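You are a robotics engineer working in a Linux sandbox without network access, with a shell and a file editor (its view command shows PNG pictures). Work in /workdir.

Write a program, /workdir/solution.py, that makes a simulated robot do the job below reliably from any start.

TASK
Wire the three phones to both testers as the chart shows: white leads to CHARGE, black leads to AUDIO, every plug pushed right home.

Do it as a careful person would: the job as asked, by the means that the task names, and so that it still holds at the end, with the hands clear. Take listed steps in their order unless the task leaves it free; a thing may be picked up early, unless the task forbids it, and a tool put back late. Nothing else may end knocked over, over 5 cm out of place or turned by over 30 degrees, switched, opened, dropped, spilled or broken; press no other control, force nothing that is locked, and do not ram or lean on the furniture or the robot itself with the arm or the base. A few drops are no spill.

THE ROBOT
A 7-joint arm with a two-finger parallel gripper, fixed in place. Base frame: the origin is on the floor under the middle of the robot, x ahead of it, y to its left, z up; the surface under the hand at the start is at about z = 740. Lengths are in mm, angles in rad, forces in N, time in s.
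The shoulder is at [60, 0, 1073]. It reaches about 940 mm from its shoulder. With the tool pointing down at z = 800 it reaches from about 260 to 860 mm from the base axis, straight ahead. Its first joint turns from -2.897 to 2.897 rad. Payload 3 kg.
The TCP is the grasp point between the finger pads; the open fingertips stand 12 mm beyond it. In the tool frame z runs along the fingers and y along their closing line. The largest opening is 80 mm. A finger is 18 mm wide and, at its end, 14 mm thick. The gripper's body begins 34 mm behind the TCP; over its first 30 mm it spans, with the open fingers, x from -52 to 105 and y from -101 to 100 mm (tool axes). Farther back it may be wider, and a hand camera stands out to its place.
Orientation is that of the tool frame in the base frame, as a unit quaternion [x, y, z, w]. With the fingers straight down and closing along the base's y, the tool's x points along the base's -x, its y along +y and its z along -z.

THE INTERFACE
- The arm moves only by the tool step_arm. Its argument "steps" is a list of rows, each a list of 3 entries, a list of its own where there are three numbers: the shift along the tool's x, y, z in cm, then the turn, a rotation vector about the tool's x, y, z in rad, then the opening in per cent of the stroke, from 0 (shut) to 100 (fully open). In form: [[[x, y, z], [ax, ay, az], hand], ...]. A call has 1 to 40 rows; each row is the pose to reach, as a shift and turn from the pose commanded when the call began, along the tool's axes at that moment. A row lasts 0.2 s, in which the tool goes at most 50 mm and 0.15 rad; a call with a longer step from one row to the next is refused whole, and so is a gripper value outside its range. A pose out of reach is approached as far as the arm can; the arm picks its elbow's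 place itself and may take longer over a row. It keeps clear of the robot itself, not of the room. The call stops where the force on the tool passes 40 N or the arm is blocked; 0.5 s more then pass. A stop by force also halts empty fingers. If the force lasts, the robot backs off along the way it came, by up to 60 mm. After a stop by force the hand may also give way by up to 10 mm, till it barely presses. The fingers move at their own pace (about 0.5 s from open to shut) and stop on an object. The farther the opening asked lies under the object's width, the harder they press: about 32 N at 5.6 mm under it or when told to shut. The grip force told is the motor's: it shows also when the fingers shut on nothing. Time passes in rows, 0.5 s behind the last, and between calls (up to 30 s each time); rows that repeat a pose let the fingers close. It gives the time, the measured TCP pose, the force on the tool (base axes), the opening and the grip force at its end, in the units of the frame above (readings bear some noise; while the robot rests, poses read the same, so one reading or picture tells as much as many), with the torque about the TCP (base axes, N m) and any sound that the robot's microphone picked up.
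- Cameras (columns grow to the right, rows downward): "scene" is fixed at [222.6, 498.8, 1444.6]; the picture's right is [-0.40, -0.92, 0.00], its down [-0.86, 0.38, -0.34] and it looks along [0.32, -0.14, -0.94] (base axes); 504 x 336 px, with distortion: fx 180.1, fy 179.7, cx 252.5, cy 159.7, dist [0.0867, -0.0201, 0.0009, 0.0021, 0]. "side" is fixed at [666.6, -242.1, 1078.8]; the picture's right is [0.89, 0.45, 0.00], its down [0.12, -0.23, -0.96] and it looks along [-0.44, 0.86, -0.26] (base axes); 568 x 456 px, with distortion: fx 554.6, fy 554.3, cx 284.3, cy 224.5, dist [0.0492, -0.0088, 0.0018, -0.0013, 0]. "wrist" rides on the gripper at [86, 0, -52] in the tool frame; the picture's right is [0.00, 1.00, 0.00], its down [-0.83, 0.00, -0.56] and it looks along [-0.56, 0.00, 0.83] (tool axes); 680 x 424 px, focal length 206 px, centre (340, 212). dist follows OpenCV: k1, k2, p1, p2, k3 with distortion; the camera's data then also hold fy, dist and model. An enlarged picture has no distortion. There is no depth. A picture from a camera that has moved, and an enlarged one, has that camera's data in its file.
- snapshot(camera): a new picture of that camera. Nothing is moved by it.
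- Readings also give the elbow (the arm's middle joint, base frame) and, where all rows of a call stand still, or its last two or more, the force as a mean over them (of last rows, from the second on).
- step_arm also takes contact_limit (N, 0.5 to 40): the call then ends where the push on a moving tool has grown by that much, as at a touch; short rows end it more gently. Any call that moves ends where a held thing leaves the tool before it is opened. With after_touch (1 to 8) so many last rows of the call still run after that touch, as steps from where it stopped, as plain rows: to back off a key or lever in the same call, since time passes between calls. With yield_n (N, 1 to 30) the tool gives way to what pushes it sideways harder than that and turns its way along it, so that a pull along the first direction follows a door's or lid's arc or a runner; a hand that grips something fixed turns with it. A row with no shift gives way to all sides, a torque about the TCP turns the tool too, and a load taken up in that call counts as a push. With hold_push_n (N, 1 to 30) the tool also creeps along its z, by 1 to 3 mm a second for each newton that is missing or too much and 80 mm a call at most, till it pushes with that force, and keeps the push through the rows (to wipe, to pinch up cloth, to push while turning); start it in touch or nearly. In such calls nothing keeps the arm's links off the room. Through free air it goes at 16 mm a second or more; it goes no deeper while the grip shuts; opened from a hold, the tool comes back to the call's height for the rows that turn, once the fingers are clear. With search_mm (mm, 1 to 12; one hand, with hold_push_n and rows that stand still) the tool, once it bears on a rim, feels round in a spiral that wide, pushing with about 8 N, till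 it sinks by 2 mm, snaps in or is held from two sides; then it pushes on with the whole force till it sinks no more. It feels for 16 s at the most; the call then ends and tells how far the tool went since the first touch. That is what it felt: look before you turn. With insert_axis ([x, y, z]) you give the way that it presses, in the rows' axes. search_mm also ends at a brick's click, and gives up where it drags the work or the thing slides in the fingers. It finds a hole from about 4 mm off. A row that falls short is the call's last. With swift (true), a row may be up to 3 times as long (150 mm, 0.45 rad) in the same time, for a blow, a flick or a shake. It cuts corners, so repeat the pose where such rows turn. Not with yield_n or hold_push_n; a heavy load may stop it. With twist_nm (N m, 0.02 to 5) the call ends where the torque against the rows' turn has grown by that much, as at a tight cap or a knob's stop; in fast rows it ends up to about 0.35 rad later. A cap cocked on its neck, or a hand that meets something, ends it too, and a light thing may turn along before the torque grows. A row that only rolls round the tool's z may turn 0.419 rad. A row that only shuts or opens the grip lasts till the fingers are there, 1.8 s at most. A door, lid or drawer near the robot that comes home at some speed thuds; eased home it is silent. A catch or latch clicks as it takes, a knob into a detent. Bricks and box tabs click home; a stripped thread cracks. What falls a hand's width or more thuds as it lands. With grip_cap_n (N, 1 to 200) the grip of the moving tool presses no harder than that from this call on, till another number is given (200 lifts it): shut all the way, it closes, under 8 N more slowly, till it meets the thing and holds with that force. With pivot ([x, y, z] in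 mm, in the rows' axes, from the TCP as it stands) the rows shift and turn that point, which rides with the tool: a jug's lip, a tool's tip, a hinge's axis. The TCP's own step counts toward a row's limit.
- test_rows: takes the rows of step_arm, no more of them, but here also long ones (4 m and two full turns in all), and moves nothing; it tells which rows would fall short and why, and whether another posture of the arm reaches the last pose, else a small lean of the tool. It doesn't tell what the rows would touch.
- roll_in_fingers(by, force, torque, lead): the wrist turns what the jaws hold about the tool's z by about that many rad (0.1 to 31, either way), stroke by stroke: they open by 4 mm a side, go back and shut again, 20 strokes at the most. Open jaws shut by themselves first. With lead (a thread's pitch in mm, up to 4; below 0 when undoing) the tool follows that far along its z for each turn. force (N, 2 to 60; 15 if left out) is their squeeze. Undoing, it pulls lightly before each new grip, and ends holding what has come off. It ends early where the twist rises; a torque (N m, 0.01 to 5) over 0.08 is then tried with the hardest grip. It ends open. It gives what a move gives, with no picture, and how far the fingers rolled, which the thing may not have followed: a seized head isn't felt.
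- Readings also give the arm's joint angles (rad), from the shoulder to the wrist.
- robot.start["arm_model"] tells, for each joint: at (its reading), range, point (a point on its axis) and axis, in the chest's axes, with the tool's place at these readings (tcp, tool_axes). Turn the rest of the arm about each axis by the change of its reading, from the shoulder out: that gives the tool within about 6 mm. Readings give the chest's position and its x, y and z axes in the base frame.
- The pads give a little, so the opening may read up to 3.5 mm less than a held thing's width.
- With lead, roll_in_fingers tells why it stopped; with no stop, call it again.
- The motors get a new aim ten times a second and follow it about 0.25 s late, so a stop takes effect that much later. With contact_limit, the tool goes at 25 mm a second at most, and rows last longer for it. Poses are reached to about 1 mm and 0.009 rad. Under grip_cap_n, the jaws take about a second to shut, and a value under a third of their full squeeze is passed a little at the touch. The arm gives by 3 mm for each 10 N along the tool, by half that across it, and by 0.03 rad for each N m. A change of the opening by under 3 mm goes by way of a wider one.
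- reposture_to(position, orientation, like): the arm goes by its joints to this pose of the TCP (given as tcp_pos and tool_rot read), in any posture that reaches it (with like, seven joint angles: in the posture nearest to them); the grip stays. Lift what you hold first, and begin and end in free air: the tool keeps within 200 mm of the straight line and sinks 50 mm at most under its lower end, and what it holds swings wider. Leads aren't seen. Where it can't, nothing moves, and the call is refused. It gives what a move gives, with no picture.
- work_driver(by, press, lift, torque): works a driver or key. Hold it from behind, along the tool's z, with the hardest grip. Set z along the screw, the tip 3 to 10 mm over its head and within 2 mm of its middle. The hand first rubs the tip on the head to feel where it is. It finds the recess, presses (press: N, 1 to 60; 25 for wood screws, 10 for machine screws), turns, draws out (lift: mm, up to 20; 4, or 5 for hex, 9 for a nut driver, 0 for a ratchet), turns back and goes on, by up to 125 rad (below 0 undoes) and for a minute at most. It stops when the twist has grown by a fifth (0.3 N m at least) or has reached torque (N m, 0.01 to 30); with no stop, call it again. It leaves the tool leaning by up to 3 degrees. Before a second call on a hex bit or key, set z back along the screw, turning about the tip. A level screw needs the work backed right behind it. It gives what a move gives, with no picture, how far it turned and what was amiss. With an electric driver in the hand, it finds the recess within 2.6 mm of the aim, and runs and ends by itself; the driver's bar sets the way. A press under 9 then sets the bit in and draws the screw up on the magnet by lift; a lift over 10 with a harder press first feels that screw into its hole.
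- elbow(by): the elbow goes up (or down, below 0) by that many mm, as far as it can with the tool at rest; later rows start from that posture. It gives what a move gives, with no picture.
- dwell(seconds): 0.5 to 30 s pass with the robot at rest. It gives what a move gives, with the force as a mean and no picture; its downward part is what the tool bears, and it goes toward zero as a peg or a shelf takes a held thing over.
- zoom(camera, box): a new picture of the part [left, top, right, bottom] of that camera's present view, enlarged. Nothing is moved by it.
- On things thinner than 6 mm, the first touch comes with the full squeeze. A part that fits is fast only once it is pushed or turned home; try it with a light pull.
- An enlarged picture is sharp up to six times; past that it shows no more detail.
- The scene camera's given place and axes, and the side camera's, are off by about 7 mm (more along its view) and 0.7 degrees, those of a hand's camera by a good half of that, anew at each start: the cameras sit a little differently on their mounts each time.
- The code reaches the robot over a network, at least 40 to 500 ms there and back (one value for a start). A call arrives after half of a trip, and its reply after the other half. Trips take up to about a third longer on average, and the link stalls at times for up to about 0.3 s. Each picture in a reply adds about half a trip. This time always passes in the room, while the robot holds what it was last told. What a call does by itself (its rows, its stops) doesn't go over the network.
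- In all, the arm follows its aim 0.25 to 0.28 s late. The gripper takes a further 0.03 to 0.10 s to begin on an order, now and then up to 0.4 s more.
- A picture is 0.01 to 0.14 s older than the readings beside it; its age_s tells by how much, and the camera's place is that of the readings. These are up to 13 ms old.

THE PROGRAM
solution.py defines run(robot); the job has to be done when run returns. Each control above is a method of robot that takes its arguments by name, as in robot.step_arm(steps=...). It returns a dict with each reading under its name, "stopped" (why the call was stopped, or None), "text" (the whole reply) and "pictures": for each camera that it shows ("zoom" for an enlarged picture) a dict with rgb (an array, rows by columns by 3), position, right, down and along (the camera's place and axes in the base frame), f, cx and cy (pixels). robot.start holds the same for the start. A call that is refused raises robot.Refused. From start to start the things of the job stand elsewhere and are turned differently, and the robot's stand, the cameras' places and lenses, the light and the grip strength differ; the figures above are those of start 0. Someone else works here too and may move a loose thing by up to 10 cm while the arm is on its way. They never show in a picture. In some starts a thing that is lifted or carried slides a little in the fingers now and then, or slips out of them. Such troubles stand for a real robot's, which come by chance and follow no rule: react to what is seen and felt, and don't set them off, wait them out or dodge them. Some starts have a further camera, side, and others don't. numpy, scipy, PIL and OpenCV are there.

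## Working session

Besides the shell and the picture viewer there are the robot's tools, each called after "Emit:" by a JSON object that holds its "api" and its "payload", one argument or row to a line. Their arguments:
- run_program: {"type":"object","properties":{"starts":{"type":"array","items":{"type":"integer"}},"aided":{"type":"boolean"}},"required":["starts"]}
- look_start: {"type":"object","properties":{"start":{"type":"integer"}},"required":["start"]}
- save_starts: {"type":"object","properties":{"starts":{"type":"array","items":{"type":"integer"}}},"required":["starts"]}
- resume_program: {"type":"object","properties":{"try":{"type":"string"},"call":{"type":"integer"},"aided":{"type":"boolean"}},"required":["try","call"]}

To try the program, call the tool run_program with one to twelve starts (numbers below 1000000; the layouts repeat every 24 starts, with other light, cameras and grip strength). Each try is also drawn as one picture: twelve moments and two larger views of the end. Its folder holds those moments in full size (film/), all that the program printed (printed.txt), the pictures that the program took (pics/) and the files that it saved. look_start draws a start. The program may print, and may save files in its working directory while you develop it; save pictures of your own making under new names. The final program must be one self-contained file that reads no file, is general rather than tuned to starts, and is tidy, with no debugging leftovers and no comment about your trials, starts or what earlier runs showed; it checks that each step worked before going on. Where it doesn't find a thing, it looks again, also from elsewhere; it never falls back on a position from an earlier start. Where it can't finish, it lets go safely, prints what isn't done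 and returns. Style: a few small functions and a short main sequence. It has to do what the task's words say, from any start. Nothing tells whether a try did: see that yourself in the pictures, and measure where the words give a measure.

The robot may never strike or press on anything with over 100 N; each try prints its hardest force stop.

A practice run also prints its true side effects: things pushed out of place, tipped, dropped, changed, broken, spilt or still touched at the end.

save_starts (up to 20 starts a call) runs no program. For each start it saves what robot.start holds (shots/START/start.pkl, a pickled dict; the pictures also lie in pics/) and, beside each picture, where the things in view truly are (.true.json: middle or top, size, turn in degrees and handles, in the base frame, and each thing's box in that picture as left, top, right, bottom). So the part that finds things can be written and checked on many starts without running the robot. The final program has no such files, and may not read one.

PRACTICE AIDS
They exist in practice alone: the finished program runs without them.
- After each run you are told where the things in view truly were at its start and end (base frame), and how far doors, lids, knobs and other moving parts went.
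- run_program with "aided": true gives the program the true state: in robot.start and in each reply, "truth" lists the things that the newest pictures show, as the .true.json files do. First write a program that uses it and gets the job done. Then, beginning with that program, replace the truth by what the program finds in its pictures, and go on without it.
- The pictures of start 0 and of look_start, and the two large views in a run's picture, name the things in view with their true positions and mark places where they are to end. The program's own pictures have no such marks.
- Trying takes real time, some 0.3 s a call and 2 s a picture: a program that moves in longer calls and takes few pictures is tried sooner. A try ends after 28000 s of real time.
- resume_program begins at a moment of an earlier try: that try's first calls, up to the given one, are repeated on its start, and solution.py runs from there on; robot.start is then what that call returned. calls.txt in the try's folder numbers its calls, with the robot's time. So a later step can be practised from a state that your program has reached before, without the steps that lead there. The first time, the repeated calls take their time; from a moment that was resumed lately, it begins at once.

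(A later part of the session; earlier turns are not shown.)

```bash
cd /workdir && cat src/50_work.py src/60_main.py src/dev_common.py src/dev_log.py src/dev_force.py
```

```text
# ---------------------------------------------------------------- handling

# A way to take hold: the hand's pose, the width between the fingers, the way in from the side, the
# range of the opening once they are shut, how the plug lies then, and whether it can go in so.
Hold = namedtuple("Hold", "pos rot width entry gaps plug square")


def grip_pose(point, heading, lean=0.0, level=0.0):
    """The pose that has the fingers' ends at a level, on either side of a point."""
    rot = tool_axes(heading, lean)
    return lifted(point, level + 3.5 + 7 * abs(lean)) - (FINGERTIP - 3.5) * rot[:, 2], rot


def socket_lean(hand, socket):
    """The least lean with which the hand reaches a socket."""
    return next((lean for lean in (0, 0.1, 0.2) if hand.reaches(*grip_pose((-GRIP_BACK, socket[1]), 0, lean, 32))), 0.3)


def exact_plug(views, seen, eye):
    """The exact pose and kind of a plug that was seen from `eye`."""
    tops = [TopView(seen.front - 100, seen.front + 100, 0.5).add(view) for view in views]
    between, fits = (views[0].eye + views[1].eye) / 2, []
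    for kind in (k for k, build in BUILDS.items() if build.colour == BUILDS[seen.kind].colour):
        fit = fit_plug(tops, replace(seen, kind=kind), 1.6, span(6, 1.5), span(0.18, 0.06), range(0, 36, 5), eye=eye)
        fits.append(fit_plug(tops, fit, 0.9, span(1.5, 0.5), span(0.06, 0.03), span(3, 1.5), between))
    best = max(fits, key=lambda fit: fit.score)
    fine = fit_plug(tops, best, 0.4, span(0.6, 0.3), span(0.03, 0.015), span(1.4, 0.7), between)
    clearest = max(fit_plug([top], best, 0.9, [0], [0]).score for top in tops)
    return replace(fine, score=(best.score + clearest) / 2)


def look_closer(hand, top, seen, plugs):
    """The plug as a close look shows it, and a map round it, with the others' metal tips drawn in."""
    views = look_down(hand, lifted(seen.behind(45), seen.z), 200, 2.2, (50, -50), 0.27)
    plug = exact_plug(views, seen, top.eye(seen.front))
    near = stereo(views, plug.behind(45), plug.z)
    for other in plugs:
        if other is not seen and other.score > 0.5:
            near.draw("taken", [other.front, other.behind(2 - BUILDS[other.kind].tip)], 4, 1)
    return plug, near


def grip_spots(near, plug):
    """[(cost, point, heading, thickness)] on a plug and its cable; all else goes on the map as "other"."""
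    build = BUILDS[plug.kind]
    cable, headings = cable_of(near, plug, 120)
    count = (np.minimum.accumulate(ndimage.maximum_filter1d(near.at(build.colour, cable), 3)) > 0.3).sum()
    near.maps["other"] = near.maps["taken"].copy()
    near.draw("other", [plug.behind(-4), plug.behind(build.length)], build.width + 4, 0)
    near.draw("other", [plug.behind(-build.tip), plug.root, *cable[:min(count, 8)]], 8, 0)
    return [(0, plug.grip, plug.heading, build.width), (20, plug.behind(4), plug.heading, build.width),
            *((18 + k / 2, cable[k], headings[k], CABLE_WIDTH) for k in range(1, count - 1, 2))]


def ways_in(near, point, heading):
    """[(cost, offset)] of places near a hold where the shut fingers come down, and the plug up, clear of cables."""
    offsets = grid(span(52, 4), span(52, 4), [0])
    fingers = patch(point + offsets[:, :2], heading, span(12, 2), span(FINGER_THICKNESS + 4, 2))
    nose = patch(point + offsets[:, :2], heading, np.arange(14, 29, 2), span(8, 2))
    costs = (near.at("air", fingers).sum(1) + 0.4 * near.at("air", nose).sum(1)).clip(0, 30)
    costs += 0.2 * near.at("other", fingers).sum(1).clip(0, 25) + 0.15 * np.linalg.norm(offsets, axis=1)
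    return [(costs[k], offsets[k]) for k in costs.argsort()]


def holds(hand, near, plug, socket, seated):
    """(cost, hold) for each way to take hold that the hand has room for. Shutting turns a thing square."""
    lying = plug.z - BUILDS[plug.kind].height / 2 < 2.5
    for cost, point, along, thickness in grip_spots(near, plug):
        thin, square = thickness == CABLE_WIDTH, cost == 0 and plug.z < 12
        level = (0 if thin else 1) if lying else plug.z - 3.5
        for skew, square in itertools.product(span(1.05 if thin else 0.6, 0.15), {square, False}):
            heading = along + skew if square else wrap(2 * (along + skew)) / 2
            width = thickness / np.cos(skew) + 18 * np.tan(abs(skew))
            least = socket_lean(hand, socket) if square else 0
            poses = (grip_pose(point, heading, lean, level) for lean in (0, 0.1, 0.2, 0.3) if lean >= least)
            pose = next((pose for pose in poses if hand.can(*pose, seated)), None)
            if pose and point[0] > BENCH_FRONT:
                front = point + turn(Z, skew)[:2, :2] @ (plug.front - point)
                held = replace(plug, front=front, heading=wrap(plug.heading + skew))
                gaps = (0.8, 4.6) if thin else (thickness - 2.7, thickness - 0.1 if square else width + 1.5)
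                crowd = clutter(near, point, heading, width, "taken" if thin else "other")
                yield (cost + 14 * (cost == 0 and not square) + 12 * abs(skew) + min(0.7 * crowd, 40 + 0.1 * crowd),
                       Hold(*pose, width, None, gaps, held, square))


def best_hold(hand, near, plug, socket, seated, misses):
    """The best way to take hold: of the plug so that it can go in, else of it or its cable, to move it."""
    least, best = np.inf, None
    for cost, hold in sorted(holds(hand, near, plug, socket, seated), key=lambda option: option[0]):
        cost += 12 * sum(np.linalg.norm(hold.pos - miss.pos) < 18 and np.allclose(hold.rot, miss.rot, atol=0.7)
                         and miss.square == hold.square for miss in misses)
        if cost < least:
            effort, entry = next((way for way in ways_in(near, hold.pos[:2], bearing_of(-hold.rot[:, 0]))
                                  if hand.can(hold.pos + way[1] + HOVER * Z, hold.rot, seated)), (np.inf, None))
            if cost + effort < least:
                least, best = cost + effort, hold._replace(entry=entry)
    if best is None:
        raise Trouble("the plug cannot be reached")
    return best


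def lower(hand, pos, past=0.0):
    """Come down gently to a point, or a little past it; how far above it the hand ends."""
    heights = [h for h in (8, 5, 3, 1.8, 0.8, 0, -0.6, -1.2) if -past <= h < hand.aim[0][2] - pos[2]]
    hand.go(*(pos + h * Z for h in heights), step=4.5, contact_limit=3)
    return hand.pos[2] - pos[2]


def pinch(hand, hold):
    """Take the hold. The fingers come in shut, so that no other cable gets between them."""
    over = hold.pos + HOVER * Z
    hand.move((lifted(over + hold.entry, 90), hold.rot), lifted(over + hold.entry, 65), opening=0)
    hand.move(over + hold.entry, over + hold.entry, over, step=8, contact_limit=8)
    for wider in (0, 9, 18):
        hand.move(over, opening=hold.width + 2 * GRIP_PLAY + wider, rest=2)
        hand.settle(1.0)
        if lower(hand, hold.pos, 1.2 * (hold.gaps[0] < 1)) < 3.5:
            break
    else:
        raise Trouble("the fingers came down on something")
    hand.go(hand.aim[0] + 0.3 * Z * hand.force[2].clip(0, 6))
    hand.go(opening=0, rest=4)
    if not hold.gaps[0] < hand.gap < hold.gaps[1]:
        raise Trouble(f"the fingers shut to {hand.gap} mm")
    if hold.square and hand.force[2] > 3.5:
        raise Trouble("the fingers rode up on a cable")


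def let_go(hand, height=100):
    """Open a little and draw the fingers up and back; if a cable pulls, open wide and move off it."""
    if hand.opening == 0:
        hand.go(opening=hand.gap + 4.3, rest=2)
    hand.go(hand.aim[0] + 16 * Z - 5 * X, step=8)
    for aside in (0, 15, -15):
        hand.go(opening=70 if aside else 35)
        if aside:
            slack = lifted(hand.aim[0], min(hand.aim[0][2], 55))
            hand.go(slack + aside * hand.aim[1][:, 1] - 5 * X, step=10, contact_limit=10)
        if hand.aim[0][2] >= height or hand.go(lifted(hand.aim[0], height), step=10, contact_limit=6):
            return


def carry(hand, hold, pos, rot):
    """Draw the held lead out the way the fingers came in, and take it over the cables to a pose."""
    hand.go(hand.aim[0] + HOVER * Z, step=5)
    out = hand.aim[0] + hold.entry if hold else hand.aim[0]
    start_rot, high = hand.aim[1], lifted(out, CARRY_HEIGHT)
    clear = high + min(-45 - high[0], 0) * X
    if not hand.go(out, high, clear, (lifted(pos, CARRY_HEIGHT), rot), pos, step=20, contact_limit=8):
        if hand.gap > 0.8:
            if hand.aim[0][2] > 55 and np.linalg.norm((hand.aim[0] - out)[:2]) > 8:
                hand.go((clear, start_rot), high, step=20, contact_limit=12)
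            lower(hand, lifted(hand.aim[0], out[2] - 5))
        raise Trouble("the lead is caught, or has slipped out")


def set_aside(hand, top, hold, plug, seated):
    """Bring the held lead to where its plug can be gripped squarely, and put it down."""
    (pos, rot), width, pivot = hand.aim, BUILDS[plug.kind].width, plug.behind(190)
    floor, places = FINGERTIP + 5 + 7 * np.hypot(*rot[:2, 2]), []
    trailing = ramp(np.linalg.norm(pos[:2] - plug.grip), 20, 60)
    top.draw("taken", [plug.front, plug.root], width + 3, 0)
    for grip in grid(np.arange(-255, -59, 15), plug.grip[1] + span(150, 15), [0])[:, :2]:
        shift, ahead = np.linalg.norm(grip - plug.grip), bearing_of(grip - pivot)
        spin = turn(Z, np.clip(wrap(ahead - plug.heading), *np.array([-2.2, 2.2]) - bearing_of(-rot[:, 0])))
        end = lifted(grip + (spin @ (pos - lifted(plug.grip, 0)))[:2], floor)
        if shift > 25 and abs(grip[1]) < 320 and end[0] > BENCH_FRONT and hand.can(end, spin @ rot, seated):
            square = hand.can(*grip_pose(grip + [12, 0], ahead, 0.1), seated)
            swept = top.at("taken", patch(np.linspace(plug.grip, grip, int(shift)), plug.heading, span(12, 1), [0])).sum()
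            crowd = (clutter(top, grip, ahead, width + 10) + clutter(top, grip, ahead, width - 20)
                     + clutter(top, end[:2], ahead, 0) / 2 + trailing * swept)
            places.append((shift + abs(np.linalg.norm(grip - pivot) - 176) + 25 * abs(ahead) + 300 * (not square)
                           + min(crowd, 200), end, spin @ rot))
    if not places:
        raise Trouble("there is no room for the plug")
    _, end, end_rot = min(places, key=lambda place: place[0])
    carry(hand, hold, end + 8 * Z, end_rot)
    lower(hand, end)


def push(hand, distance, force=16.0):
    """Push toward the rig until something stops the hand firmly, and ease off."""
    hand.go(hand.aim[0] + distance * X, step=1.5, contact_limit=max(force + min(hand.force[0], 0), 3))
    hand.go(hand.aim[0] + 0.2 * min(hand.force[0] + 3, 0) * X)


def insert(hand, socket, front):
    """Push the held plug in till it snaps; `front` is its body's front in the tool frame. True if it went in."""
    def standing_out():
        return -(hand.pos + hand.rot @ front)[0]

    tip = BUILDS[socket[0]].tip
    hand.heard.discard("snap")
    hand.go(hand.aim[0] + (standing_out() + 6) * X, step=2, contact_limit=5)
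    for force in (16, 20, 24):
        if force > 16 or standing_out() > tip - 1.5:
            hand.go(hand.aim[0] - 1 * X)
            hand.go(rest=3, hold_push_n=10, search_mm=4 + (force - 16) / 4, insert_axis=(X @ hand.aim[1]).tolist())
            hand.aim = hand.pos, hand.aim[1]
        push(hand, max(standing_out(), 0) + 9, force)
        if "snap" in hand.heard:
            return True
    return standing_out() < tip - 4


def plug_in(hand, top, hold, socket, seated):
    """Carry the held plug to its socket and push it home; if it will not go in, put it down."""
    plug, build, gap = hold.plug, BUILDS[hold.plug.kind], hand.gap
    height = plug.z if plug.z - build.height / 2 > 1.5 else build.height / 2
    front = (lifted(plug.front, height) - hand.pos) @ hand.rot * [1, 0, 1]
    rot = turn(Z, -plug.heading) @ hold.rot
    ready = mouth(socket) - (build.tip + 6) * X - rot @ front
    carry(hand, hold, ready + [-25, 0, 18], rot)
    if hand.go(ready - 8 * X, ready - 8 * X, ready, step=8, contact_limit=6):
        hand.go(rest=2)
        hand.settle()
    if abs(hand.gap - gap) > 1.5:
        raise Trouble("the plug slipped out")
    if not insert(hand, socket, front):
        hand.move(ready - 15 * X, step=4)
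        set_aside(hand, top, None, Plug(plug.kind, (hand.aim[0] + rot @ front)[:2], 0.0), seated)
        raise Trouble("the plug did not go in")


def gap_in_view(view, socket):
    """How far the plug in a socket stands out from home, or None if there is no plug."""
    build = BUILDS[socket[0]]
    top = TopView((-100, socket[1] - 50), (0, socket[1] + 50), 0.25, SOCKET_HEIGHT).add(view)
    xs = np.arange(-build.length - 22, -12, 0.25)
    xs = xs[top.at("seen", np.c_[xs, 0 * xs + socket[1]]) == 1]
    widths = 0.25 * top.at(build.colour, sheet(socket[1] * Y, X, Y, xs, span(build.width / 2 + 1, 0.25))[..., :2]).sum(0)
    slope = (-build.length - view.eye[0]) / (view.eye[2] - SOCKET_HEIGHT)
    rear = 0.5 - build.length - (0 if socket[0] == "jack" else 0.35 * build.height * slope)
    gaps = np.arange(-1.5, build.tip + 1, 0.1)
    models = np.interp(xs + gaps[:, None] - rear, [-BOOT - 0.3, -BOOT + 0.3, -0.4, 0.4], [CABLE_WIDTH, 4.4, 5.4, build.width])
    scales = (np.median(widths / models, axis=1, keepdims=True)).clip(0.85, 1.05)
    gap = gaps[((scales * models - widths) ** 2).clip(0, build.width ** 2 / 4).sum(1).argmin()]
    body, boot = widths[xs > rear - gap], widths[abs(xs - rear + gap + 5) < 3]
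    return gap if len(body) and np.median(body) > 0.7 * build.width and np.median(boot) > 2 else None


def seat_gap(hand, socket):
    """The gap of a socket's plug, or None; one that does not seem nearly home is viewed from the sides too."""
    gaps = []
    for side in (0, 40, -40):
        gap = gap_in_view(look_down(hand, mouth(socket) - 30 * X, 200, 4.5, (side,))[0], socket)
        gaps += [] if gap is None else [gap]
        if min(gaps, default=np.inf) < 3:
            break
    return min(gaps, default=None)


def grip_boot(hand, socket, gap):
    """Grip the plug in a socket by its boot; True if the fingers have it."""
    lean = socket_lean(hand, socket)
    pos, rot = grip_pose((-gap - BUILDS[socket[0]].length - 11 - 8 * lean, socket[1]), 0, lean, SOCKET_HEIGHT - 4)
    hand.move((pos + 60 * Z, rot), pos + 12 * Z, opening=14, rest=2)
    hand.settle()
    return lower(hand, pos) < 3 and hand.go(opening=0, rest=4) and hand.gap > 0.8


def push_again(hand, socket, gap):
    """Push home a plug that stands out of its socket; gives the gap that is left, or None if no plug is in it."""
    there = grip_boot(hand, socket, gap)
    if there:
        push(hand, gap + 9)
    let_go(hand)
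    return seat_gap(hand, socket) if there or gap < 3 else None


def draw_out(hand, top, socket):
    """Unplug a lead, lift it and trail its other end along the bench's front; gives the hold on it."""
    spots = grid([-250], socket[1] + span(150, 15), [0])[:, :2]
    spots = spots[abs(spots[:, 1]) < 200]
    y = spots[top.at("taken", patch(spots, 0, span(40, 2), span(40, 2))).sum(1).argmin(), 1]
    start, end = ([-190, y + np.copysign(1, y) * shift, CARRY_HEIGHT] for shift in (-170, 70))
    if not grip_boot(hand, socket, 0):
        raise Trouble("the plug in the socket could not be gripped")
    out, rot = hand.aim[0] - 35 * X, hand.aim[1]
    hand.move(out, step=3)
    clear = lifted(out - 20 * X, CARRY_HEIGHT)
    hand.go(clear, np.array(start), lifted(start, DRAW_HEIGHT), lifted(end, DRAW_HEIGHT - 30), step=20, contact_limit=8)
    hand.move(clear, out, step=15, rest=2)
    return Hold(out, rot, 0, np.zeros(3), None, Plug(socket[0], np.array([-35, socket[1]]), 0.0, SOCKET_HEIGHT), True)


def is_home(hand, socket):
    """Look whether the socket has a plug, and push that home if it stands out."""
    gap = seat_gap(hand, socket)
    for allowed in (1.1, 1.4, 1.4):
        if gap is not None and gap > allowed:
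            gap = push_again(hand, socket, gap)
    return gap is not None and gap < 3


# ---------------------------------------------------------------- the job

class Job:
    """What is known so far: the filled sockets, which ends belong together, and what did not work."""

    def __init__(self, hand, links):
        self.hand, self.links = hand, links
        self.seated, self.tried = set(), set()
        self.leads, self.doubts, self.misses = [], [], []
        self.idle = self.stalled = 0  # steps since a plug was last taken, and since one last went in

    def check_sockets(self):
        """Look at every socket that has had a plug; True if all twelve are filled."""
        self.hand.heard.discard("pop")
        self.seated = {socket for socket in SOCKETS if socket in self.tried and is_home(self.hand, socket)}
        return len(self.seated) == len(SOCKETS)

    def look_over(self):
        """A map of the bench, and the loose plugs on it."""
        self.idle, self.stalled = self.idle + 1, self.stalled + 1
        if self.idle % 4 == 0:
            self.doubts = []
        top, plugs, more = survey(self.hand, self.seated, self.doubts, (90, 0, -90)[self.idle % 3])
        if more or self.idle % 4 == 3 or "pop" in self.hand.heard:
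            self.check_sockets()
            plugs = loose_plugs(top, self.seated, self.doubts)[0]
        return top, plugs

    def take(self, top, seen, plugs, socket):
        """Look closely at a plug and take hold of it."""
        plug, near = look_closer(self.hand, top, seen, plugs)
        real = plug.score > 0.54 - 0.025 * self.idle
        if plug.kind != seen.kind or not real:
            self.doubts.append((seen, replace(plug, score=plug.score * real)))
            raise Trouble("the plug is not where it was")
        hold = best_hold(self.hand, near, plug, socket, self.seated, self.misses)
        self.idle = 0
        self.misses.append(hold)
        pinch(self.hand, hold)
        return hold

    def seat(self, top, hold, socket):
        """Put the held plug into its socket, let go and see that it is in."""
        self.tried.add(socket)
        self.seated.discard(socket)
        plug_in(self.hand, top, hold, socket, self.seated)
        let_go(self.hand)
        if "snap" not in self.hand.heard and not is_home(self.hand, socket):
            raise Trouble("the plug did not stay in")
        self.seated.add(socket)

    def step(self):
        """Put one plug in, or bring one to where it can be gripped."""
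        top, plugs = self.look_over()
        begun = [a for link in self.links for a, b in (link, link[::-1]) if a in self.seated and b not in self.seated]
        if begun and self.stalled % 5 == 0:
            socket = begun[self.stalled // 5 % len(begun)]
            return self.seat(top, draw_out(self.hand, top, socket), socket)
        leads = pair_up(top, plugs, self.links, self.seated, self.leads)
        self.leads += leads
        seen, socket = (next_move(top, leads, self.links, self.seated, self.misses)
                        or odd_move(plugs, self.links, self.seated))
        hold = self.take(top, seen, plugs, socket)
        if hold.square:
            self.seat(top, hold, socket)
            self.leads = [tuple(socket if end is seen else end for end in lead) for lead in self.leads]
            self.misses.pop()
            self.stalled = 0
        else:
            set_aside(self.hand, top, hold, hold.plug, self.seated)
            let_go(self.hand)

    def wire(self):
        for _ in range(MAX_STEPS):
            try:
                if len(self.seated) == len(SOCKETS) and self.check_sockets():
                    return
                self.step()
            except (Trouble, self.hand.robot.Refused) as trouble:
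                print("Trying again:", trouble)
                let_go(self.hand, 220)
        raise Trouble(f"these sockets are still empty: {[s for s in SOCKETS if s not in self.seated]}")


def run(robot):
    hand = Hand(robot)
    try:
        find_rig(hand)
        Job(hand, read_chart(hand, calibrate(hand))).wire()
        print("All twelve plugs are home.")
    except (Trouble, robot.Refused) as trouble:
        print("Not done:", trouble)
    hand.rise(200)
# ---- development only
import pickle as _pk, time as _time, functools as _ft
from PIL import Image as _Im
np.set_printoptions(precision=2, suppress=True, linewidth=170)
def _save_view(name, v, **extra):
    _Im.fromarray(v.rgb).save(name + '.png', compress_level=3)
    _pk.dump(dict(picture={k: x for k, x in v.picture.items() if k != 'rgb'}, eye=v.eye, axes=v.axes, **extra), open(name + '.pkl', 'wb'))
def _trace(name, show=lambda r: r):
    f = globals()[name]
    @_ft.wraps(f)
    def g(*a, **k):
        t = _time.process_time(); r = f(*a, **k)
        print(f'  [{name} {_time.process_time()-t:.1f}s]', show(r)); return r
    globals()[name] = g
_logf=None
def _log(*a):
    global _logf
    if _logf is None: _logf=open('log.txt','w')
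    _logf.write(' '.join(map(str,a))+'\n'); _logf.flush()
_ncall=[0]
def _why(s): return '' if not s else 'touch' if 'changed by as much' in s else 'STOP '+s[:160]
class _Spy:
    def __init__(s,robot): s._r=robot; s.start=robot.start; s.Refused=robot.Refused; s.hand=None; s.truth=robot.start.get('truth')
    def __getattr__(s,name):
        f=getattr(s._r,name)
        def g(**k):
            r=f(**k); _ncall[0]+=1
            if r.get('truth'): s.truth=r['truth']
            if name not in('zoom','snapshot','test_rows') and s.hand:
                h=s.hand; old=h.reading; h.reading=r
                o=' '.join(f'{a[:7]}={np.round(b,1)}' for a,b in k.items() if a not in('steps','position','orientation'))
                hd=np.degrees(np.arctan2(h.rot[0,1]*-1,h.rot[1,1]))
                _log(f"{_ncall[0]} t{r['clock']:.0f} {name[:6]} n{len(k.get('steps',[]))} {o or ''} pos {np.round(h.pos,1)} h{hd:.0f} F {np.round(h.force,1)} gap {h.gap} J {np.round(r['joint angles'],1)} {_why(r['stopped'])} {r.get('sound') or ''}")
                if 'search_mm' in k or 'heard' in r['text'] or 'sound' in r['text']: _log('   TEXT',' | '.join(l for l in r['text'].split('\n') if not l.startswith(('clock','tcp','tool_','force','moment','finger','gripper','joint','elbow','chest'))))
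                h.reading=old
            return r
        return g
_Hand_init=Hand.__init__
def _init(self,robot):
    spy=_Spy(robot); spy.hand=self; _Hand_init(self,spy)
Hand.__init__=_init
MAX_STEPS=36
def _fmt(e): return f'{e.kind[0]}({e.front[0]:.0f},{e.front[1]:.0f},{np.degrees(e.heading):.0f}|{e.score*100:.0f})' if isinstance(e,Plug) else f'[{e[0][0]}{e[1]:.0f}]'
def _hook(name, after=None, before=None):
    f=globals()[name]
    def g(*a,**k):
        if before: before(*a,**k)
        t=_time.process_time()
        try: r=f(*a,**k)
        except Trouble as e: _log(f'!! {name}: {e}'); raise
        if after: after(r,_time.process_time()-t,*a,**k)
        return r
    globals()[name]=g
_H=[None]; _tag=['x']; _step=[0]
_look=Hand.look
def _look2(self,*a,**k):
    v=_look(self,*a,**k); _H[0]=self
    _pk.dump(dict(picture={k: x for k, x in v.picture.items() if k != 'rgb'}, eye=v.eye, axes=v.axes, pos=self.pos, rot=self.rot, truth=_truth(self), rgb=cv2.imencode('.jpg',v.rgb,[1,97,cv2.IMWRITE_JPEG_SAMPLING_FACTOR,cv2.IMWRITE_JPEG_SAMPLING_FACTOR_444])[1]), open(f'v{_step[0]:02d}_{_ncall[0]:04d}_{_tag[0]}.pkl','wb'))
    return v
Hand.look=_look2
def _truth(h):
    out=[]
    for t in h.robot.truth or []:
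        if 'plug' in t['name']:
            c=(np.array(t['centre'])-h.origin)@h.axes; out.append((t['name'].split()[0],c,wrap(np.radians(t['yaw']+90)-np.arctan2(h.axes[1,0],h.axes[0,0])),t['tilt']))
    return out
def _near_truth(h,p):
    T=_truth(h)
    if not T: return ''
    n,c,hd,tilt=min(T,key=lambda t:np.linalg.norm(t[1][:2]-p[:2])); f=c[:2]+{'wide':11.5,'slim':11,'black':8}[n]*towards(hd)
    return f' TRUE {n} front {np.round(f,1)} z{c[2]:.1f} h{np.degrees(hd):.0f} tilt{tilt}' if np.linalg.norm(c[:2]-p[:2])<25 else ''
def _settag(t):
    def f(*a,**k): _tag[0]=t
    return f
def _sv(hand,seated,doubts,y):
    _tag[0]='survey'; _step[0]+=1; _log(f'===== step {_step[0]} call {_ncall[0]} seated',' '.join(_fmt(s) for s in SOCKETS if s in seated),'y',y); _pk.dump((hand.origin,hand.axes,hand.mount,hand.shoulder,set(seated)),open(f'f{_step[0]:02d}.pkl','wb'))
_hook('survey',before=_sv,after=lambda r,t,*a,**k:_log(f'** survey {t:.1f}s',' '.join(map(_fmt,r[1])),'extra' if r[2] else ''))
_hook('pair_up',after=lambda r,t,*a:_log(f'** leads {t:.1f}s',' '.join(_fmt(a)+'~'+_fmt(b) for a,b in r)))
_hook('next_move',after=lambda r,t,*a:r and _log(f'** move',_fmt(r[0]),'->',_fmt(r[1])))
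_hook('odd_move',after=lambda r,t,*a:_log(f'** move',_fmt(r[0]),'->',_fmt(r[1]),'ODD'))
_hook('look_closer',before=_settag('hover'),after=lambda r,t,h,top,p,*a:_log(f'** exact {t:.1f}s',_fmt(r[0]),np.round(r[0].front,1),f'z {r[0].z:.1f} p 0',_near_truth(h,r[0].grip)))
_hook('best_hold',after=lambda r,t,h,near,p,*a:_log(f'** hold {t:.1f}s','SQUARE' if r.square else 'cable' if r.gaps[0]<1 else 'plug',np.round(r.pos),f'h{np.degrees(bearing_of(-r.rot[:,0])):.0f} lean {np.hypot(*r.rot[:2,2]):.1f} skew {wrap(r.plug.heading-p.heading):.2f} w{r.width:.1f} entry',r.entry[:2],'clutter',round(float(clutter(near,r.pos[:2],bearing_of(-r.rot[:,0]),r.width,'other')))))
_hook('set_aside',before=lambda *a:_log('** set_aside',_fmt(a[3])),after=lambda r,t,h,*a:_log(f'** put down {t:.1f}s',np.round(h.pos)))
_hook('plug_in'); _hook('carry'); _hook('draw_out',before=lambda h,top,s:_log('** draw out',_fmt(s)))
_hook('push_again',before=lambda h,s,g:_log('** push again',_fmt(s),round(g,1)))
def _pinched(r,t,h,hold):
    _tag[0]='grip'; h.look(h.pos+h.rot@[0,0,9],6); _log('** gripped gap',h.gap,'above',round(h.pos[2]-hold.pos[2],1),_near_truth(h,h.pos))
_hook('pinch',after=_pinched)
def _pre(h,s,front):
    _tag[0]='held'; h.look(h.pos+h.rot@[0,0,9],6); _log('** ready:',_fmt(s),'front at',np.round(h.pos+h.rot@front-[0,s[1],35],1),_near_truth(h,h.pos))
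_hook('insert',before=_pre,after=lambda r,t,h,s,front:_log('** pushed',r,'snap' in h.heard,np.round(h.pos+h.rot@front-[0,s[1],35],1)))
_hook('seat_gap',before=_settag('seat'))
_hook('gap_in_view',after=lambda r,t,v,s:_log('** seat',_fmt(s),r if r is None else round(r,2),_near_truth(_H[0],mouth(s)-[10,0,0])))
_hook('calibrate',after=lambda r,t,h:_log('** frame',h.origin,h.mount[:3],np.degrees(h.mount[3:]),h.shoulder))
_hook('read_chart',after=lambda r,t,*a:_log('** links',[(a[1],b[1]) for a,b in r]))
_print=print
def print(*a,**k):
    if not str(a[0]).startswith('Try'): _print(f'{_step[0]} steps:',*a,**k)
    _log('PRINT',*a)
_look_over=Job.look_over; _forced=set()
def _lo(self):
    n=len(self.seated)
    if n==11 and n not in _forced and int(self.hand.origin[0]*10)%2: _forced.add(n); self.stalled=4
    return _look_over(self)
Job.look_over=_lo
```

```bash
cd /workdir/tmp && cat ed.py ih1.py ih2.py steps.py && diff ../src_v5/50_work.py ../src/50_work.py; diff ../src_v5/60_main.py ../src/60_main.py
```

```text
def sub(path, old, new):
    path='/workdir/src/'+path
    s=open(path).read(); assert s.count(old)==1,(path,old,s.count(old)); open(path,'w').write(s.replace(old,new))
def between(path, a, b, new):
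    path='/workdir/src/'+path
    s=open(path).read(); i=s.index(a); j=s.index(b,i) if b else len(s); open(path,'w').write(s[:i]+new+s[j:])
H,A,R,L,P,W,M='00_head.py 10_hand.py 20_rig.py 30_leads.py 40_plan.py 50_work.py 60_main.py'.split()
from lib import *
import re
from scipy.spatial.transform import Rotation
from S import *
def cases(tag='grip',pat=('01[789]','02[1-9]')):
    out=[]
    for p in pat:
      for d in sorted(glob.glob(f'/workdir/runs/{p}_start*')):
        if not os.path.exists(d+'/log.txt'): continue
        for blk in open(d+'/log.txt').read().split('===== step ')[1:]:
            n=int(blk.split()[0]); e=re.search(r'exact \S+ ([ws])\(',blk)
            if not e or 'SQUARE' not in blk or '** gripped' not in blk: continue
            fs=sorted(glob.glob(f'{d}/v{n:02d}_*_{tag}.pkl'))
            after=blk[blk.index('** gripped'):].split('\n')
            res='S'*sum('search_' in l and 'TEXT' not in l for l in after)+(' NOTIN' if any('pushed' in l and 'True True' not in l for l in after) else '')
            if fs: out.append((fs[0],'wide' if e[1]=='w' else 'slim',d.split('/')[-1].replace('_start',':')+f':{n}',res))
    return out
def whiteness(rgb):
    r,_,b=cv2.split((rgb+4.0)/(np.median(rgb[:60],axis=(0,1))+4.0))
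    return np.float32(ramp(b,1.1,1.6)*ramp(b/r,1.1,1.35))
if __name__=='__main__':
    C=cases(); print(len(C)); rng=np.random.default_rng(int(sys.argv[1])); ims=[]
    for i in rng.choice(len(C),20,replace=False):
        v=loadv(C[i][0]); w=whiteness(v.rgb)
        ims+=[v.rgb[:,215:465],np.uint8(w[:,215:465]*255)]
    tile(ims,10,'/tmp/a.png',0.55)
from ih1 import *
from multiprocessing import Pool
def held_pose(view, kind, front, axes):
    build = BUILDS[kind]
    r, _, b = cv2.split(np.log(cv2.GaussianBlur(view.rgb, (0, 0), 1.5).astype(np.float32) + 4))
    pale = 2 * b - r
    edge = np.tanh(2.5 * (np.roll(pale, 7, 0) - np.roll(pale, -7, 0)))
    white = ramp(pale - np.median(pale[:60]), 0, 0.5)
    shifts, pitches, rolls = grid(span(14, 0.5), span(0.52, 0.04), span(0.6, 0.15)).T
    turns = axes @ Rotation.from_euler("xy", np.c_[rolls, pitches]).as_matrix()
    middle = front - GRIP_BACK * axes[:, 0]
    def mean(image, xs, ys, z):
        points = grid(xs, np.multiply(ys, build.width / 2), [z * (build.height / 2 - 0.4)]) + (GRIP_BACK + shifts[:, None, None]) * X
        return view.sample(middle + points @ turns.transpose(0, 2, 1), image).mean(1)
    ends = [-0.72, -0.58, 0.58, 0.72]
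    parts = (mean(edge, [0], span(0.6, 0.2), 1), -mean(edge, [-build.length], ends, -1),
             mean(white, np.linspace(-build.length, -3, 5), [-0.6, 0, 0.6], 1), mean(white,[-build.length],ends,0))
    scores = parts[0]+parts[1]+parts[2]+0.5*parts[3] - 0.3*abs(pitches)-0.2*abs(rolls)
    k = scores.argmax()
    return shifts[k], pitches[k], rolls[k], [p[k] for p in parts], middle, turns[k]
def one(c):
    f,kind,name,res=c; v=loadv(f); e=v.extra; hd=bearing_of(-e['rot'][:,0]); axes=turn(Z,hd); b=BUILDS[kind]
    lean=np.hypot(*e['rot'][:2,2])
    tip=e['pos']+(FINGERTIP-3.5)*e['rot'][:,2]
    z=b.height/2 if tip[2]<9.5 else tip[2]
    front=lifted(tip,z)+GRIP_BACK*axes[:,0]
    s,p,r,parts,mid,R=held_pose(v,kind,front,axes)
    T=[t for t in e['truth'] if t[0]==kind and np.linalg.norm(t[1]-tip)<25]
    tr=(np.nan,)*3
    if T:
        t=min(T,key=lambda t:np.linalg.norm(t[1]-tip)); flip=abs(wrap(t[2]-hd))>1.57
        tr=((t[1]-front)@axes[:,0]+{'wide':11.5,'slim':11}[kind],(90-t[3])*(-1 if flip else 1),t[1][2]-z)
    im=v.rgb.copy(); box=grid([-b.length,0],[-b.width/2,b.width/2],[-b.height/2,b.height/2])+(GRIP_BACK+s)*X
    px=v.project(mid+box@R.T); cv2.polylines(im,[cv2.convexHull(np.int32(px))],True,(0,255,0),2)
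    cv2.putText(im,f'{name}',(170,20),0,0.7,(255,0,255),2); cv2.putText(im,f'{s:.0f} {np.degrees(p):.0f} {np.degrees(r):.0f} T{tr[0]:.0f} {tr[1]:.0f}',(170,410),0,0.8,(255,0,255),2)
    return name,kind,s,np.degrees(p),np.degrees(r),parts,tr,res,lean,im[:,160:520]
if __name__=='__main__':
    with Pool(2) as p: R=p.map(one,cases())
    A=np.array([(r[2]-r[6][0],r[3]-r[6][1]) for r in R if np.isfinite(r[6][0])]); print(len(A),np.percentile(A,[1,5,50,95,99],axis=0))
    print(np.percentile([r[5] for r in R],[0,2,10,50],axis=0))
    bad=[r for r in R if abs(r[2]-r[6][0])>3.5 or abs(r[3])>10 or abs(r[4])>10 or 'NOT' in r[7]]
    for r in bad: print(r[0],r[1],np.round(r[2:5],0),np.round(r[5],2),np.round(r[6],0),r[7],round(r[8],1))
    tile([r[-1] for r in bad[:32]],8,'/tmp/a.png',0.5)
import sys,re,glob
for a in sys.argv[1:]:
  for d in sorted(glob.glob('/workdir/runs/'+a.split(':')[0]),key=lambda s:(len(s),s)):
    if not glob.glob(d+'/log.txt'): continue
    lo,hi=map(int,a.split(':')[1].split('-')) if ':' in a else (0,999)
    blks=open(d+'/log.txt').read().split('===== step ')[1:]
    print('#####',d.split('/')[-1],len(blks),'steps',[l for l in blks[-1].split('\n') if l.startswith('PRINT')][-1:] if blks else '')
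    for blk in blks:
        n=int(blk.split()[0]); out=[]; odd=False
        if not lo<=n<=hi: continue
        seats=[]
        for l in blk.split('\n'):
            k=len(out)
            if l.startswith('** survey') and 'extra' in l: out.append('EXTRA')
            if l.startswith('** seat'):
                p=l.split(); seats.append(1)
                if p[3]=='None' or float(p[3])>0.8: out.append(p[2]+p[3])
            if l.startswith('!!') and (not out or l.split(': ')[1][:30] not in out[-1]): out.append('!'+l.split(': ')[1][:36])
            if l.startswith('** draw out'): out.append('DRAW'+l[11:])
            if l.startswith('** push again'): out.append('PUSH')
            if 'search_' in l and 'TEXT' not in l: out.append('S') if 'S' in out or ':' in a else (out.append('S'),(k:=k+1))
            if 'STOP' in l and 'search_' not in l: out.append('STOP')
            if 'TEXT' in l and ' pop' in l: out.append('POP')
            if 'TEXT' in l and 'thud' in l: out.append('THUD')
            if l.startswith('** pushed') and 'True True' not in l: out.append(l[3:22].split('[')[0])
            if 'ODD' in l or l.startswith('** hold') and 'SQUARE' not in l: odd=True
            odd|=len(out)>k
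            if l.startswith('** move'): out.append(l[8:].replace(' -> ','>'))
            if l.startswith('** exact'):
                m=re.search(r'\|(\d+)\).* z ([-\d.]+) p (\S+)',l); out.append('x'+m[1]+('' if float(m[2])<6.5 else '@z'+m[2])+('' if float(m[3])==0 else 'p'+m[3]))
            if l.startswith('** hold'):
                m=re.search(r'(SQUARE|cable|plug) \[(.*?)\] h(\S+) lean (\S+) skew (\S+) w(\S+) entry \[(.*?)\] clutter (\d+)',l); e=[round(float(x)) for x in m[7].split()]
                out.append(('' if m[1]=='SQUARE' else m[1].upper()+' ')+(f'sk{m[5]} ' if float(m[5]) else '')+(f'e{e[0]},{e[1]} ' if any(e) else '')+(f'c{m[8]}' if m[8]!='0' else ''))
        if odd or ':' in a: print(n,' '.join(o for o in out if o), f'({len(seats)} seats)' if len(seats)>3 else '')
80c80
<                 gaps = (0.8, 4.6) if thin else (thickness - 2.7, thickness + 1 if square else width + 1.5)
---
>                 gaps = (0.8, 4.6) if thin else (thickness - 2.7, thickness - 0.1 if square else width + 1.5)
124a125,126
>     if hold.square and hand.force[2] > 3.5:
>         raise Trouble("the fingers rode up on a cable")
127c129
< def let_go(hand):
---
> def let_go(hand, height=100):
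137c139
<         if hand.aim[0][2] >= 100 or hand.go(lifted(hand.aim[0], 100), step=10, contact_limit=6):
---
>         if hand.aim[0][2] >= height or hand.go(lifted(hand.aim[0], height), step=10, contact_limit=6):
149,151c151,153
<             here = hand.aim[0]
<             hand.go((lifted(clear, here[2]), start_rot) if here[2] > 65 else here, lifted(out, here[2]), step=20)
<             lower(hand, out - 5 * Z)
---
>             if hand.aim[0][2] > 55 and np.linalg.norm((hand.aim[0] - out)[:2]) > 8:
>                 hand.go((clear, start_rot), high, step=20, contact_limit=12)
>             lower(hand, lifted(hand.aim[0], out[2] - 5))
212,214c214,216
<     hand.move(ready - 8 * X, step=12, rest=2)
<     hand.move(ready, rest=2)
<     hand.settle()
---
>     if hand.go(ready - 8 * X, ready - 8 * X, ready, step=8, contact_limit=6):
>         hand.go(rest=2)
>         hand.settle()
241,243c243,250
<     """The gap of a socket's plug; one that is not seen is sought from the sides too."""
<     views = (look_down(hand, mouth(socket) - 30 * X, 200, 4.5, (side,))[0] for side in (0, 40, -40))
<     return next((gap for gap in (gap_in_view(view, socket) for view in views) if gap is not None), None)
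---
>     """The gap of a socket's plug, or None; one that does not seem nearly home is viewed from the sides too."""
>     gaps = []
>     for side in (0, 40, -40):
>         gap = gap_in_view(look_down(hand, mouth(socket) - 30 * X, 200, 4.5, (side,))[0], socket)
>         gaps += [] if gap is None else [gap]
>         if min(gaps, default=np.inf) < 3:
>             break
>     return min(gaps, default=None)
256,257c263,265
<     """Push home a plug that stands out of its socket."""
<     if grip_boot(hand, socket, gap):
---
>     """Push home a plug that stands out of its socket; gives the gap that is left, or None if no plug is in it."""
>     there = grip_boot(hand, socket, gap)
>     if there:
259a268
>     return seat_gap(hand, socket) if there or gap < 3 else None
263,266c272,276
<     """Unplug a lead and lift it, which draws its other end out into the open; gives the hold on it."""
<     spots = grid([-190], socket[1] + span(195, 15), [0])[:, :2]
<     spots = spots[abs(spots[:, 1]) < 280]
<     spot = spots[top.at("taken", patch(spots, 0, span(70, 2), span(44, 2))).sum(1).argmin()]
---
>     """Unplug a lead, lift it and trail its other end along the bench's front; gives the hold on it."""
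>     spots = grid([-250], socket[1] + span(150, 15), [0])[:, :2]
>     spots = spots[abs(spots[:, 1]) < 200]
>     y = spots[top.at("taken", patch(spots, 0, span(40, 2), span(40, 2))).sum(1).argmin(), 1]
>     start, end = ([-190, y + np.copysign(1, y) * shift, CARRY_HEIGHT] for shift in (-170, 70))
272c282
<     hand.go(clear, lifted(spot, CARRY_HEIGHT), lifted(spot, DRAW_HEIGHT), step=20, contact_limit=8)
---
>     hand.go(clear, np.array(start), lifted(start, DRAW_HEIGHT), lifted(end, DRAW_HEIGHT - 30), step=20, contact_limit=8)
282,284c292,293
<             push_again(hand, socket, gap)
<             gap = seat_gap(hand, socket)
<     return gap is not None
---
>             gap = push_again(hand, socket, gap)
>     return gap is not None and gap < 3
81c81
<                 let_go(self.hand)
---
>                 let_go(self.hand, 220)
```

```bash
cd /workdir/tmp && python steps.py '022_start*' | cut -c1-260 | head -120
```

```text
##### 022_start96 14 steps ['PRINT All twelve plugs are home.']
7 s(-73,234,37|91)>[s-83] x96 CABLE sk0.15 c1 
10 w(-135,257,69|94)>[w230] x99 PLUG sk0.60 e-4,8 c16 
##### 022_start98 13 steps ['PRINT All twelve plugs are home.']
7 s(-30,234,-11|90)>[s3] x100 CABLE  
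8 j(-93,-132,-11|87)>[j-110] x93 S S 
##### 022_start100 15 steps ['PRINT All twelve plugs are home.']
11 s(-22,273,26|99)>[s-83] x100 CABLE  
13 j(-153,-96,-56|34)>[j-24] ODD x37@z7.1 
14 j(-14,-15,-41|55)>[j-24] x56 CABLE e12,8  
15 j(-120,6,-88|87)>[j-24] x84 sk-0.45  S S (12 seats)
##### 022_start103 16 steps ['PRINT All twelve plugs are home.']
9 j(-28,-142,41|85)>[j-110] x97 CABLE sk-0.45 e-12,12  !the lead is caught, or has slipped o 
12 j(-23,-158,17|72)>[j62] x73@z6.9 CABLE sk-0.30 c2 
13 j(-60,-217,-9|89)>[j62] x84 sk0.45 e8,16 c1 S S 
14 DRAW [j62] POP S 
15 [j-230]0.9 j(-94,-159,-62|69)>[j-198] x70@z7.1 sk0.60 e-12,-12 c2 STOP !the fingers shut to 0.0 mm (11 seats)
16 j(-77,-165,-48|43)>[j-198] x55@z8.5 sk0.30 e-12,-8 c6 S S [j-198]5.5 [j-198]14.9 [j-198]3.8 PUSH (15 seats)
##### 022_start105 16 steps ['PRINT All twelve plugs are home.']
2 s(-88,14,2|99)>[s3] x100 PLUG c8 
8 j(-71,-65,-38|97)>[j-230] x97 S S 
9 j(-21,7,-28|57)>[j-24] x76 CABLE e-4,8  
12 s(1,276,6|73)>[s-83] x99 CABLE  
15 DRAW [j-166] POP 
16 j(-63,-41,4|94)>[j-110] x93 e-12,0  [j-110]1.7 PUSH [j-110]2.2 PUSH [j-110]2.3 PUSH [j-110]2.8 (26 seats)
##### 022_start106 36 steps ["PRINT Not done: these sockets are still empty: [('wide', 166.0), ('slim', 89.0)]"]
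8 s(-106,101,11|100)>[s-83] x100 CABLE e-20,8  !the lead is caught, or has slipped o 
9 s(-99,91,-9|70)>[s-83] x96 sk0.60 e-4,12 c4 S S S pushed True False  [s-83]None [s-83]None [s-83]None 
10 s(-23,47,60|97)>[s-83] x96 CABLE sk0.15 e16,-28  
11 THUD s(-80,-55,43|85)>[s-83] x63@z9.1 e8,4  S S S pushed True False  [s-83]None [s-83]None [s-83]None 
12 DRAW [w198] POP 
13 [w230]1.3 PUSH [s3]2.6 PUSH [s3]1.1 [s-83]None [s-83]None [s-83]None [j-24]1.0 s(-102,-131,-11|64)>[s-83] x68@z9.3 sk0.60 e20,-12 c13 !the fingers shut to 7.4 mm (12 seats)
16 [s-83]None [s-83]None [s-83]None s(-60,-95,24|48)>[s-83] x31@z12.9 (10 seats)
17 DRAW [w198] POP 
18 [s3]3.0 [s3]2.9 PUSH [s-83]None [s-83]None [s-83]None s(-59,-99,0|87)>[s-83] x53@z10.5 e8,16  S S S pushed True False  [s-83]None [s-83]None [s-83]None (15 seats)
19 EXTRA [s-83]None [s-83]None [s-83]None s(-25,-77,47|83)>[s-83] x69@z10.6 !the plug cannot be reached (10 seats)
20 EXTRA [s-83]None [s-83]None [s-83]None s(-23,-78,37|81)>[s-83] x69@z10.6 !the plug cannot be reached (10 seats)
21 [s-83]None [s-83]None [s-83]None s(-37,-61,-54|78)>[s-83] x83@z27.1 PLUG sk0.60 e-12,-16  !the lead is caught, or has slipped o (10 seats)
22 DRAW [w198] POP 
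23 [s3]1.4 PUSH [s-83]None [s-83]None [s-83]None [j-24]1.3 PUSH s(-64,-46,-60|96)>[s-83] x82@z14.1 PLUG sk-0.60 e-4,-12 c2 !the fingers shut to 0.0 mm (12 seats)
27 s(-6,221,11|48)>[s89] ODD x34@z30.0 
28 s(-14,-70,17|38)>[s89] ODD x27 
29 [s-83]3.9 w(-82,-157,-11|41)>[w166] ODD x75 (11 seats)
30 s(-6,220,9|44)>[s89] ODD x34@z30.1 
31 s(-87,-155,-13|37)>[s89] ODD x67@z14.9 PLUG sk0.60 e-8,12 c1 !the fingers shut to 7.1 mm 
32 s(-18,-72,41|36)>[s89] ODD x16 
33 s(-14,-71,17|35)>[s89] ODD x28 
34 [s-83]5.4 s(-77,-163,-19|39)>[s89] ODD x73 e-28,-52  !the fingers shut to 0.0 mm (11 seats)
35 s(-68,-125,15|37)>[s89] ODD x28 
36 s(-11,-67,24|38)>[s89] ODD x22@z14.2 
##### 022_start108 36 steps ["PRINT Not done: these sockets are still empty: [('wide', 166.0)]"]
6 j(-51,-221,-34|95)>[j-198] x88 !the fingers shut to 7.9 mm 
7 j(-52,-221,-37|93)>[j-198] x92 !the fingers shut to 8.0 mm 
8 j(-54,-223,-39|94)>[j-198] x97 PLUG sk0.15  
15 DRAW [s89] POP S 
17 !no plug was found for the empty sock (11 seats)
19 w(-177,78,114|35)>[w166] ODD x26 
20 DRAW [s89] POP 
23 !no plug was found for the empty sock 
24 w(-73,27,-23|45)>[w166] x54@z10.1 sk-0.60 e-28,0  !the fingers shut to 8.3 mm 
25 DRAW [s89] POP S 
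26 [s89]1.7 PUSH !no plug was found for the empty sock (12 seats)
27 EXTRA !no plug was found for the empty sock (11 seats)
29 EXTRA !no plug was found for the empty sock (11 seats)
30 EXTRA DRAW [s89] POP S (11 seats)
31 EXTRA [s89]2.4 PUSH !no plug was found for the empty sock (12 seats)
33 EXTRA !no plug was found for the empty sock (11 seats)
34 EXTRA !no plug was found for the empty sock (11 seats)
35 EXTRA DRAW [s89] POP (11 seats)
36 EXTRA [s89]2.2 PUSH [s89]1.2 !no plug was found for the empty sock (12 seats)
##### 022_start110 36 steps ["PRINT Not done: these sockets are still empty: [('wide', 230.0), ('slim', 3.0)]"]
10 w(-34,96,52|68)>[w230] x85 CABLE e0,-4  
11 j(58,-332,-34|94)>[j-198] x93 CABLE  
12 j(-46,-303,-45|77)>[j-198] ODD x86 sk0.45  
13 j(-11,-248,-2|77)>[j62] ODD x91 CABLE e0,-4  
14 j(-44,-282,-11|60)>[j62] ODD x92 
15 DRAW [s3] POP 
17 !no plug was found for the empty sock (11 seats)
18 !no plug was found for the empty sock 
20 EXTRA DRAW [s3] POP S S pushed True False  [s3]None [s3]None [s3]None (14 seats)
21 [s3]None [s3]None [s3]None [j62]0.9 s(-160,-3,-65|70)>[s3] ODD x72@z10.0 e-4,-12  !the fingers shut to 6.7 mm (13 seats)
22 s(-162,-2,-65|85)>[s3] ODD x75@z8.5 e-20,-4  !the fingers shut to 7.0 mm 
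23 s(-165,-1,-66|84)>[s3] ODD x74 PLUG sk0.30 e-24,-4  !the fingers came down on something 
24 w(-140,11,-48|87)>[w230] ODD x72 sk-0.60 e-24,-28 c21 !the fingers shut to 7.2 mm 
25 w(-149,16,-60|67)>[w230] ODD x72 
26 s(-150,15,-60|72)>[s3] ODD x71 CABLE sk-0.30 c7 
27 s(-208,23,-101|83)>[s3] ODD x66@z8.6 PLUG sk-0.60 e0,-16  !the fingers shut to 7.3 mm 
28 s(-212,25,-114|73)>[s3] ODD x58@z10.7 PLUG sk-0.60 e-16,12  !the fingers shut to 7.0 mm 
29 s(-213,27,-118|54)>[s3] ODD x50@z10.7 
30 s(-127,101,26|36)>[s3] ODD x27@z13.5 
31 [w198]1.5 PUSH [s3]None [s3]None [s3]None [s-83]1.3 PUSH !no plug was found for the empty sock (15 seats)
32 s(-213,27,-118|55)>[s3] ODD x49@z10.7 e-20,8 c9 !the fingers shut to 6.9 mm 
33 s(-214,26,-116|77)>[s3] ODD x50@z10.7 
34 s(-144,71,-10|36)>[s3] ODD x34 
35 [s3]None [s3]None [s3]None !no plug was found for the empty sock (13 seats)
36 s(-214,26,-116|59)>[s3] ODD x50@z10.8 e-16,16 c9 !the fingers shut to 6.7 mm 
##### 022_start113 13 steps ['PRINT All twelve plugs are home.']
12 DRAW [s89] POP 
##### 022_start115 36 steps ["PRINT Not done: these sockets are still empty: [('slim', -83.0)]"]
5 s(-35,153,-19|98)>[s89] x100 CABLE sk0.60 e-12,-16  !the lead is caught, or has slipped o 
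12 s(-36,172,0|54)>[s-83] x92 CABLE sk-1.05 e-20,-4 c22 
13 s(-83,155,-26|64)>[s-83] x91 PLUG e20,-28 c2 
14 s(-77,222,7|56)>[s-83] x59@z7.7 e8,8  S S S pushed True False  [s-83]None [s-83]None [s-83]None 
15 w(-33,208,34|88)>[w198] ODD x83 sk-0.60 e-12,32  S S S pushed True False  [w198]None [w198]None [w198]8.4 PUSH 
16 w(-6,206,-33|56)>[w198] ODD x23 
17 w(-22,225,112|52)>[w198] ODD x18@z25.8 
18 [w230]3.5 [w230]3.1 [w230]3.3 PUSH [w198]None [w198]None [w198]6.7 PUSH [s-83]None [s-83]None [s-83]None s(-6,210,-11|54)>[s-83] ODD x67@z16.4 (19 seats)
19 w(-4,209,-19|50)>[w198] ODD x74 !the plug cannot be reached 
20 s(-9,202,-45|50)>[s-83] ODD x23 
21 s(-7,213,0|53)>[s-83] ODD x63@z18.5 CABLE e-4,-24 c20 !the fingers shut to 0.0 mm 
22 w(-8,213,-9|67)>[w198] ODD x80@z11.5 !the plug cannot be reached 
23 w(-8,208,-26|55)>[w198] ODD x27 
24 [w198]None [w198]None [w198]None [s-83]None [s-83]None [s-83]None w(-8,213,-2|72)>[w198] ODD x64@z13.5 (16 seats)
25 w(-7,213,-11|59)>[w198] ODD x78@z12.1 !the plug cannot be reached 
26 w(-8,210,-21|56)>[w198] ODD x39@z9.3 
27 w(-8,214,0|73)>[w198] ODD x62@z13.5 
28 [w198]None [w198]None [w198]None [s-83]None [s-83]None [s-83]None !no plug was found for the empty sock (16 seats)
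29 w(-8,209,-21|55)>[w198] ODD x29 
30 w(-8,213,-2|72)>[w198] ODD x65@z13.5 
31 s(-13,213,7|65)>[s-83] ODD x66@z15.0 CABLE e-8,20  
```

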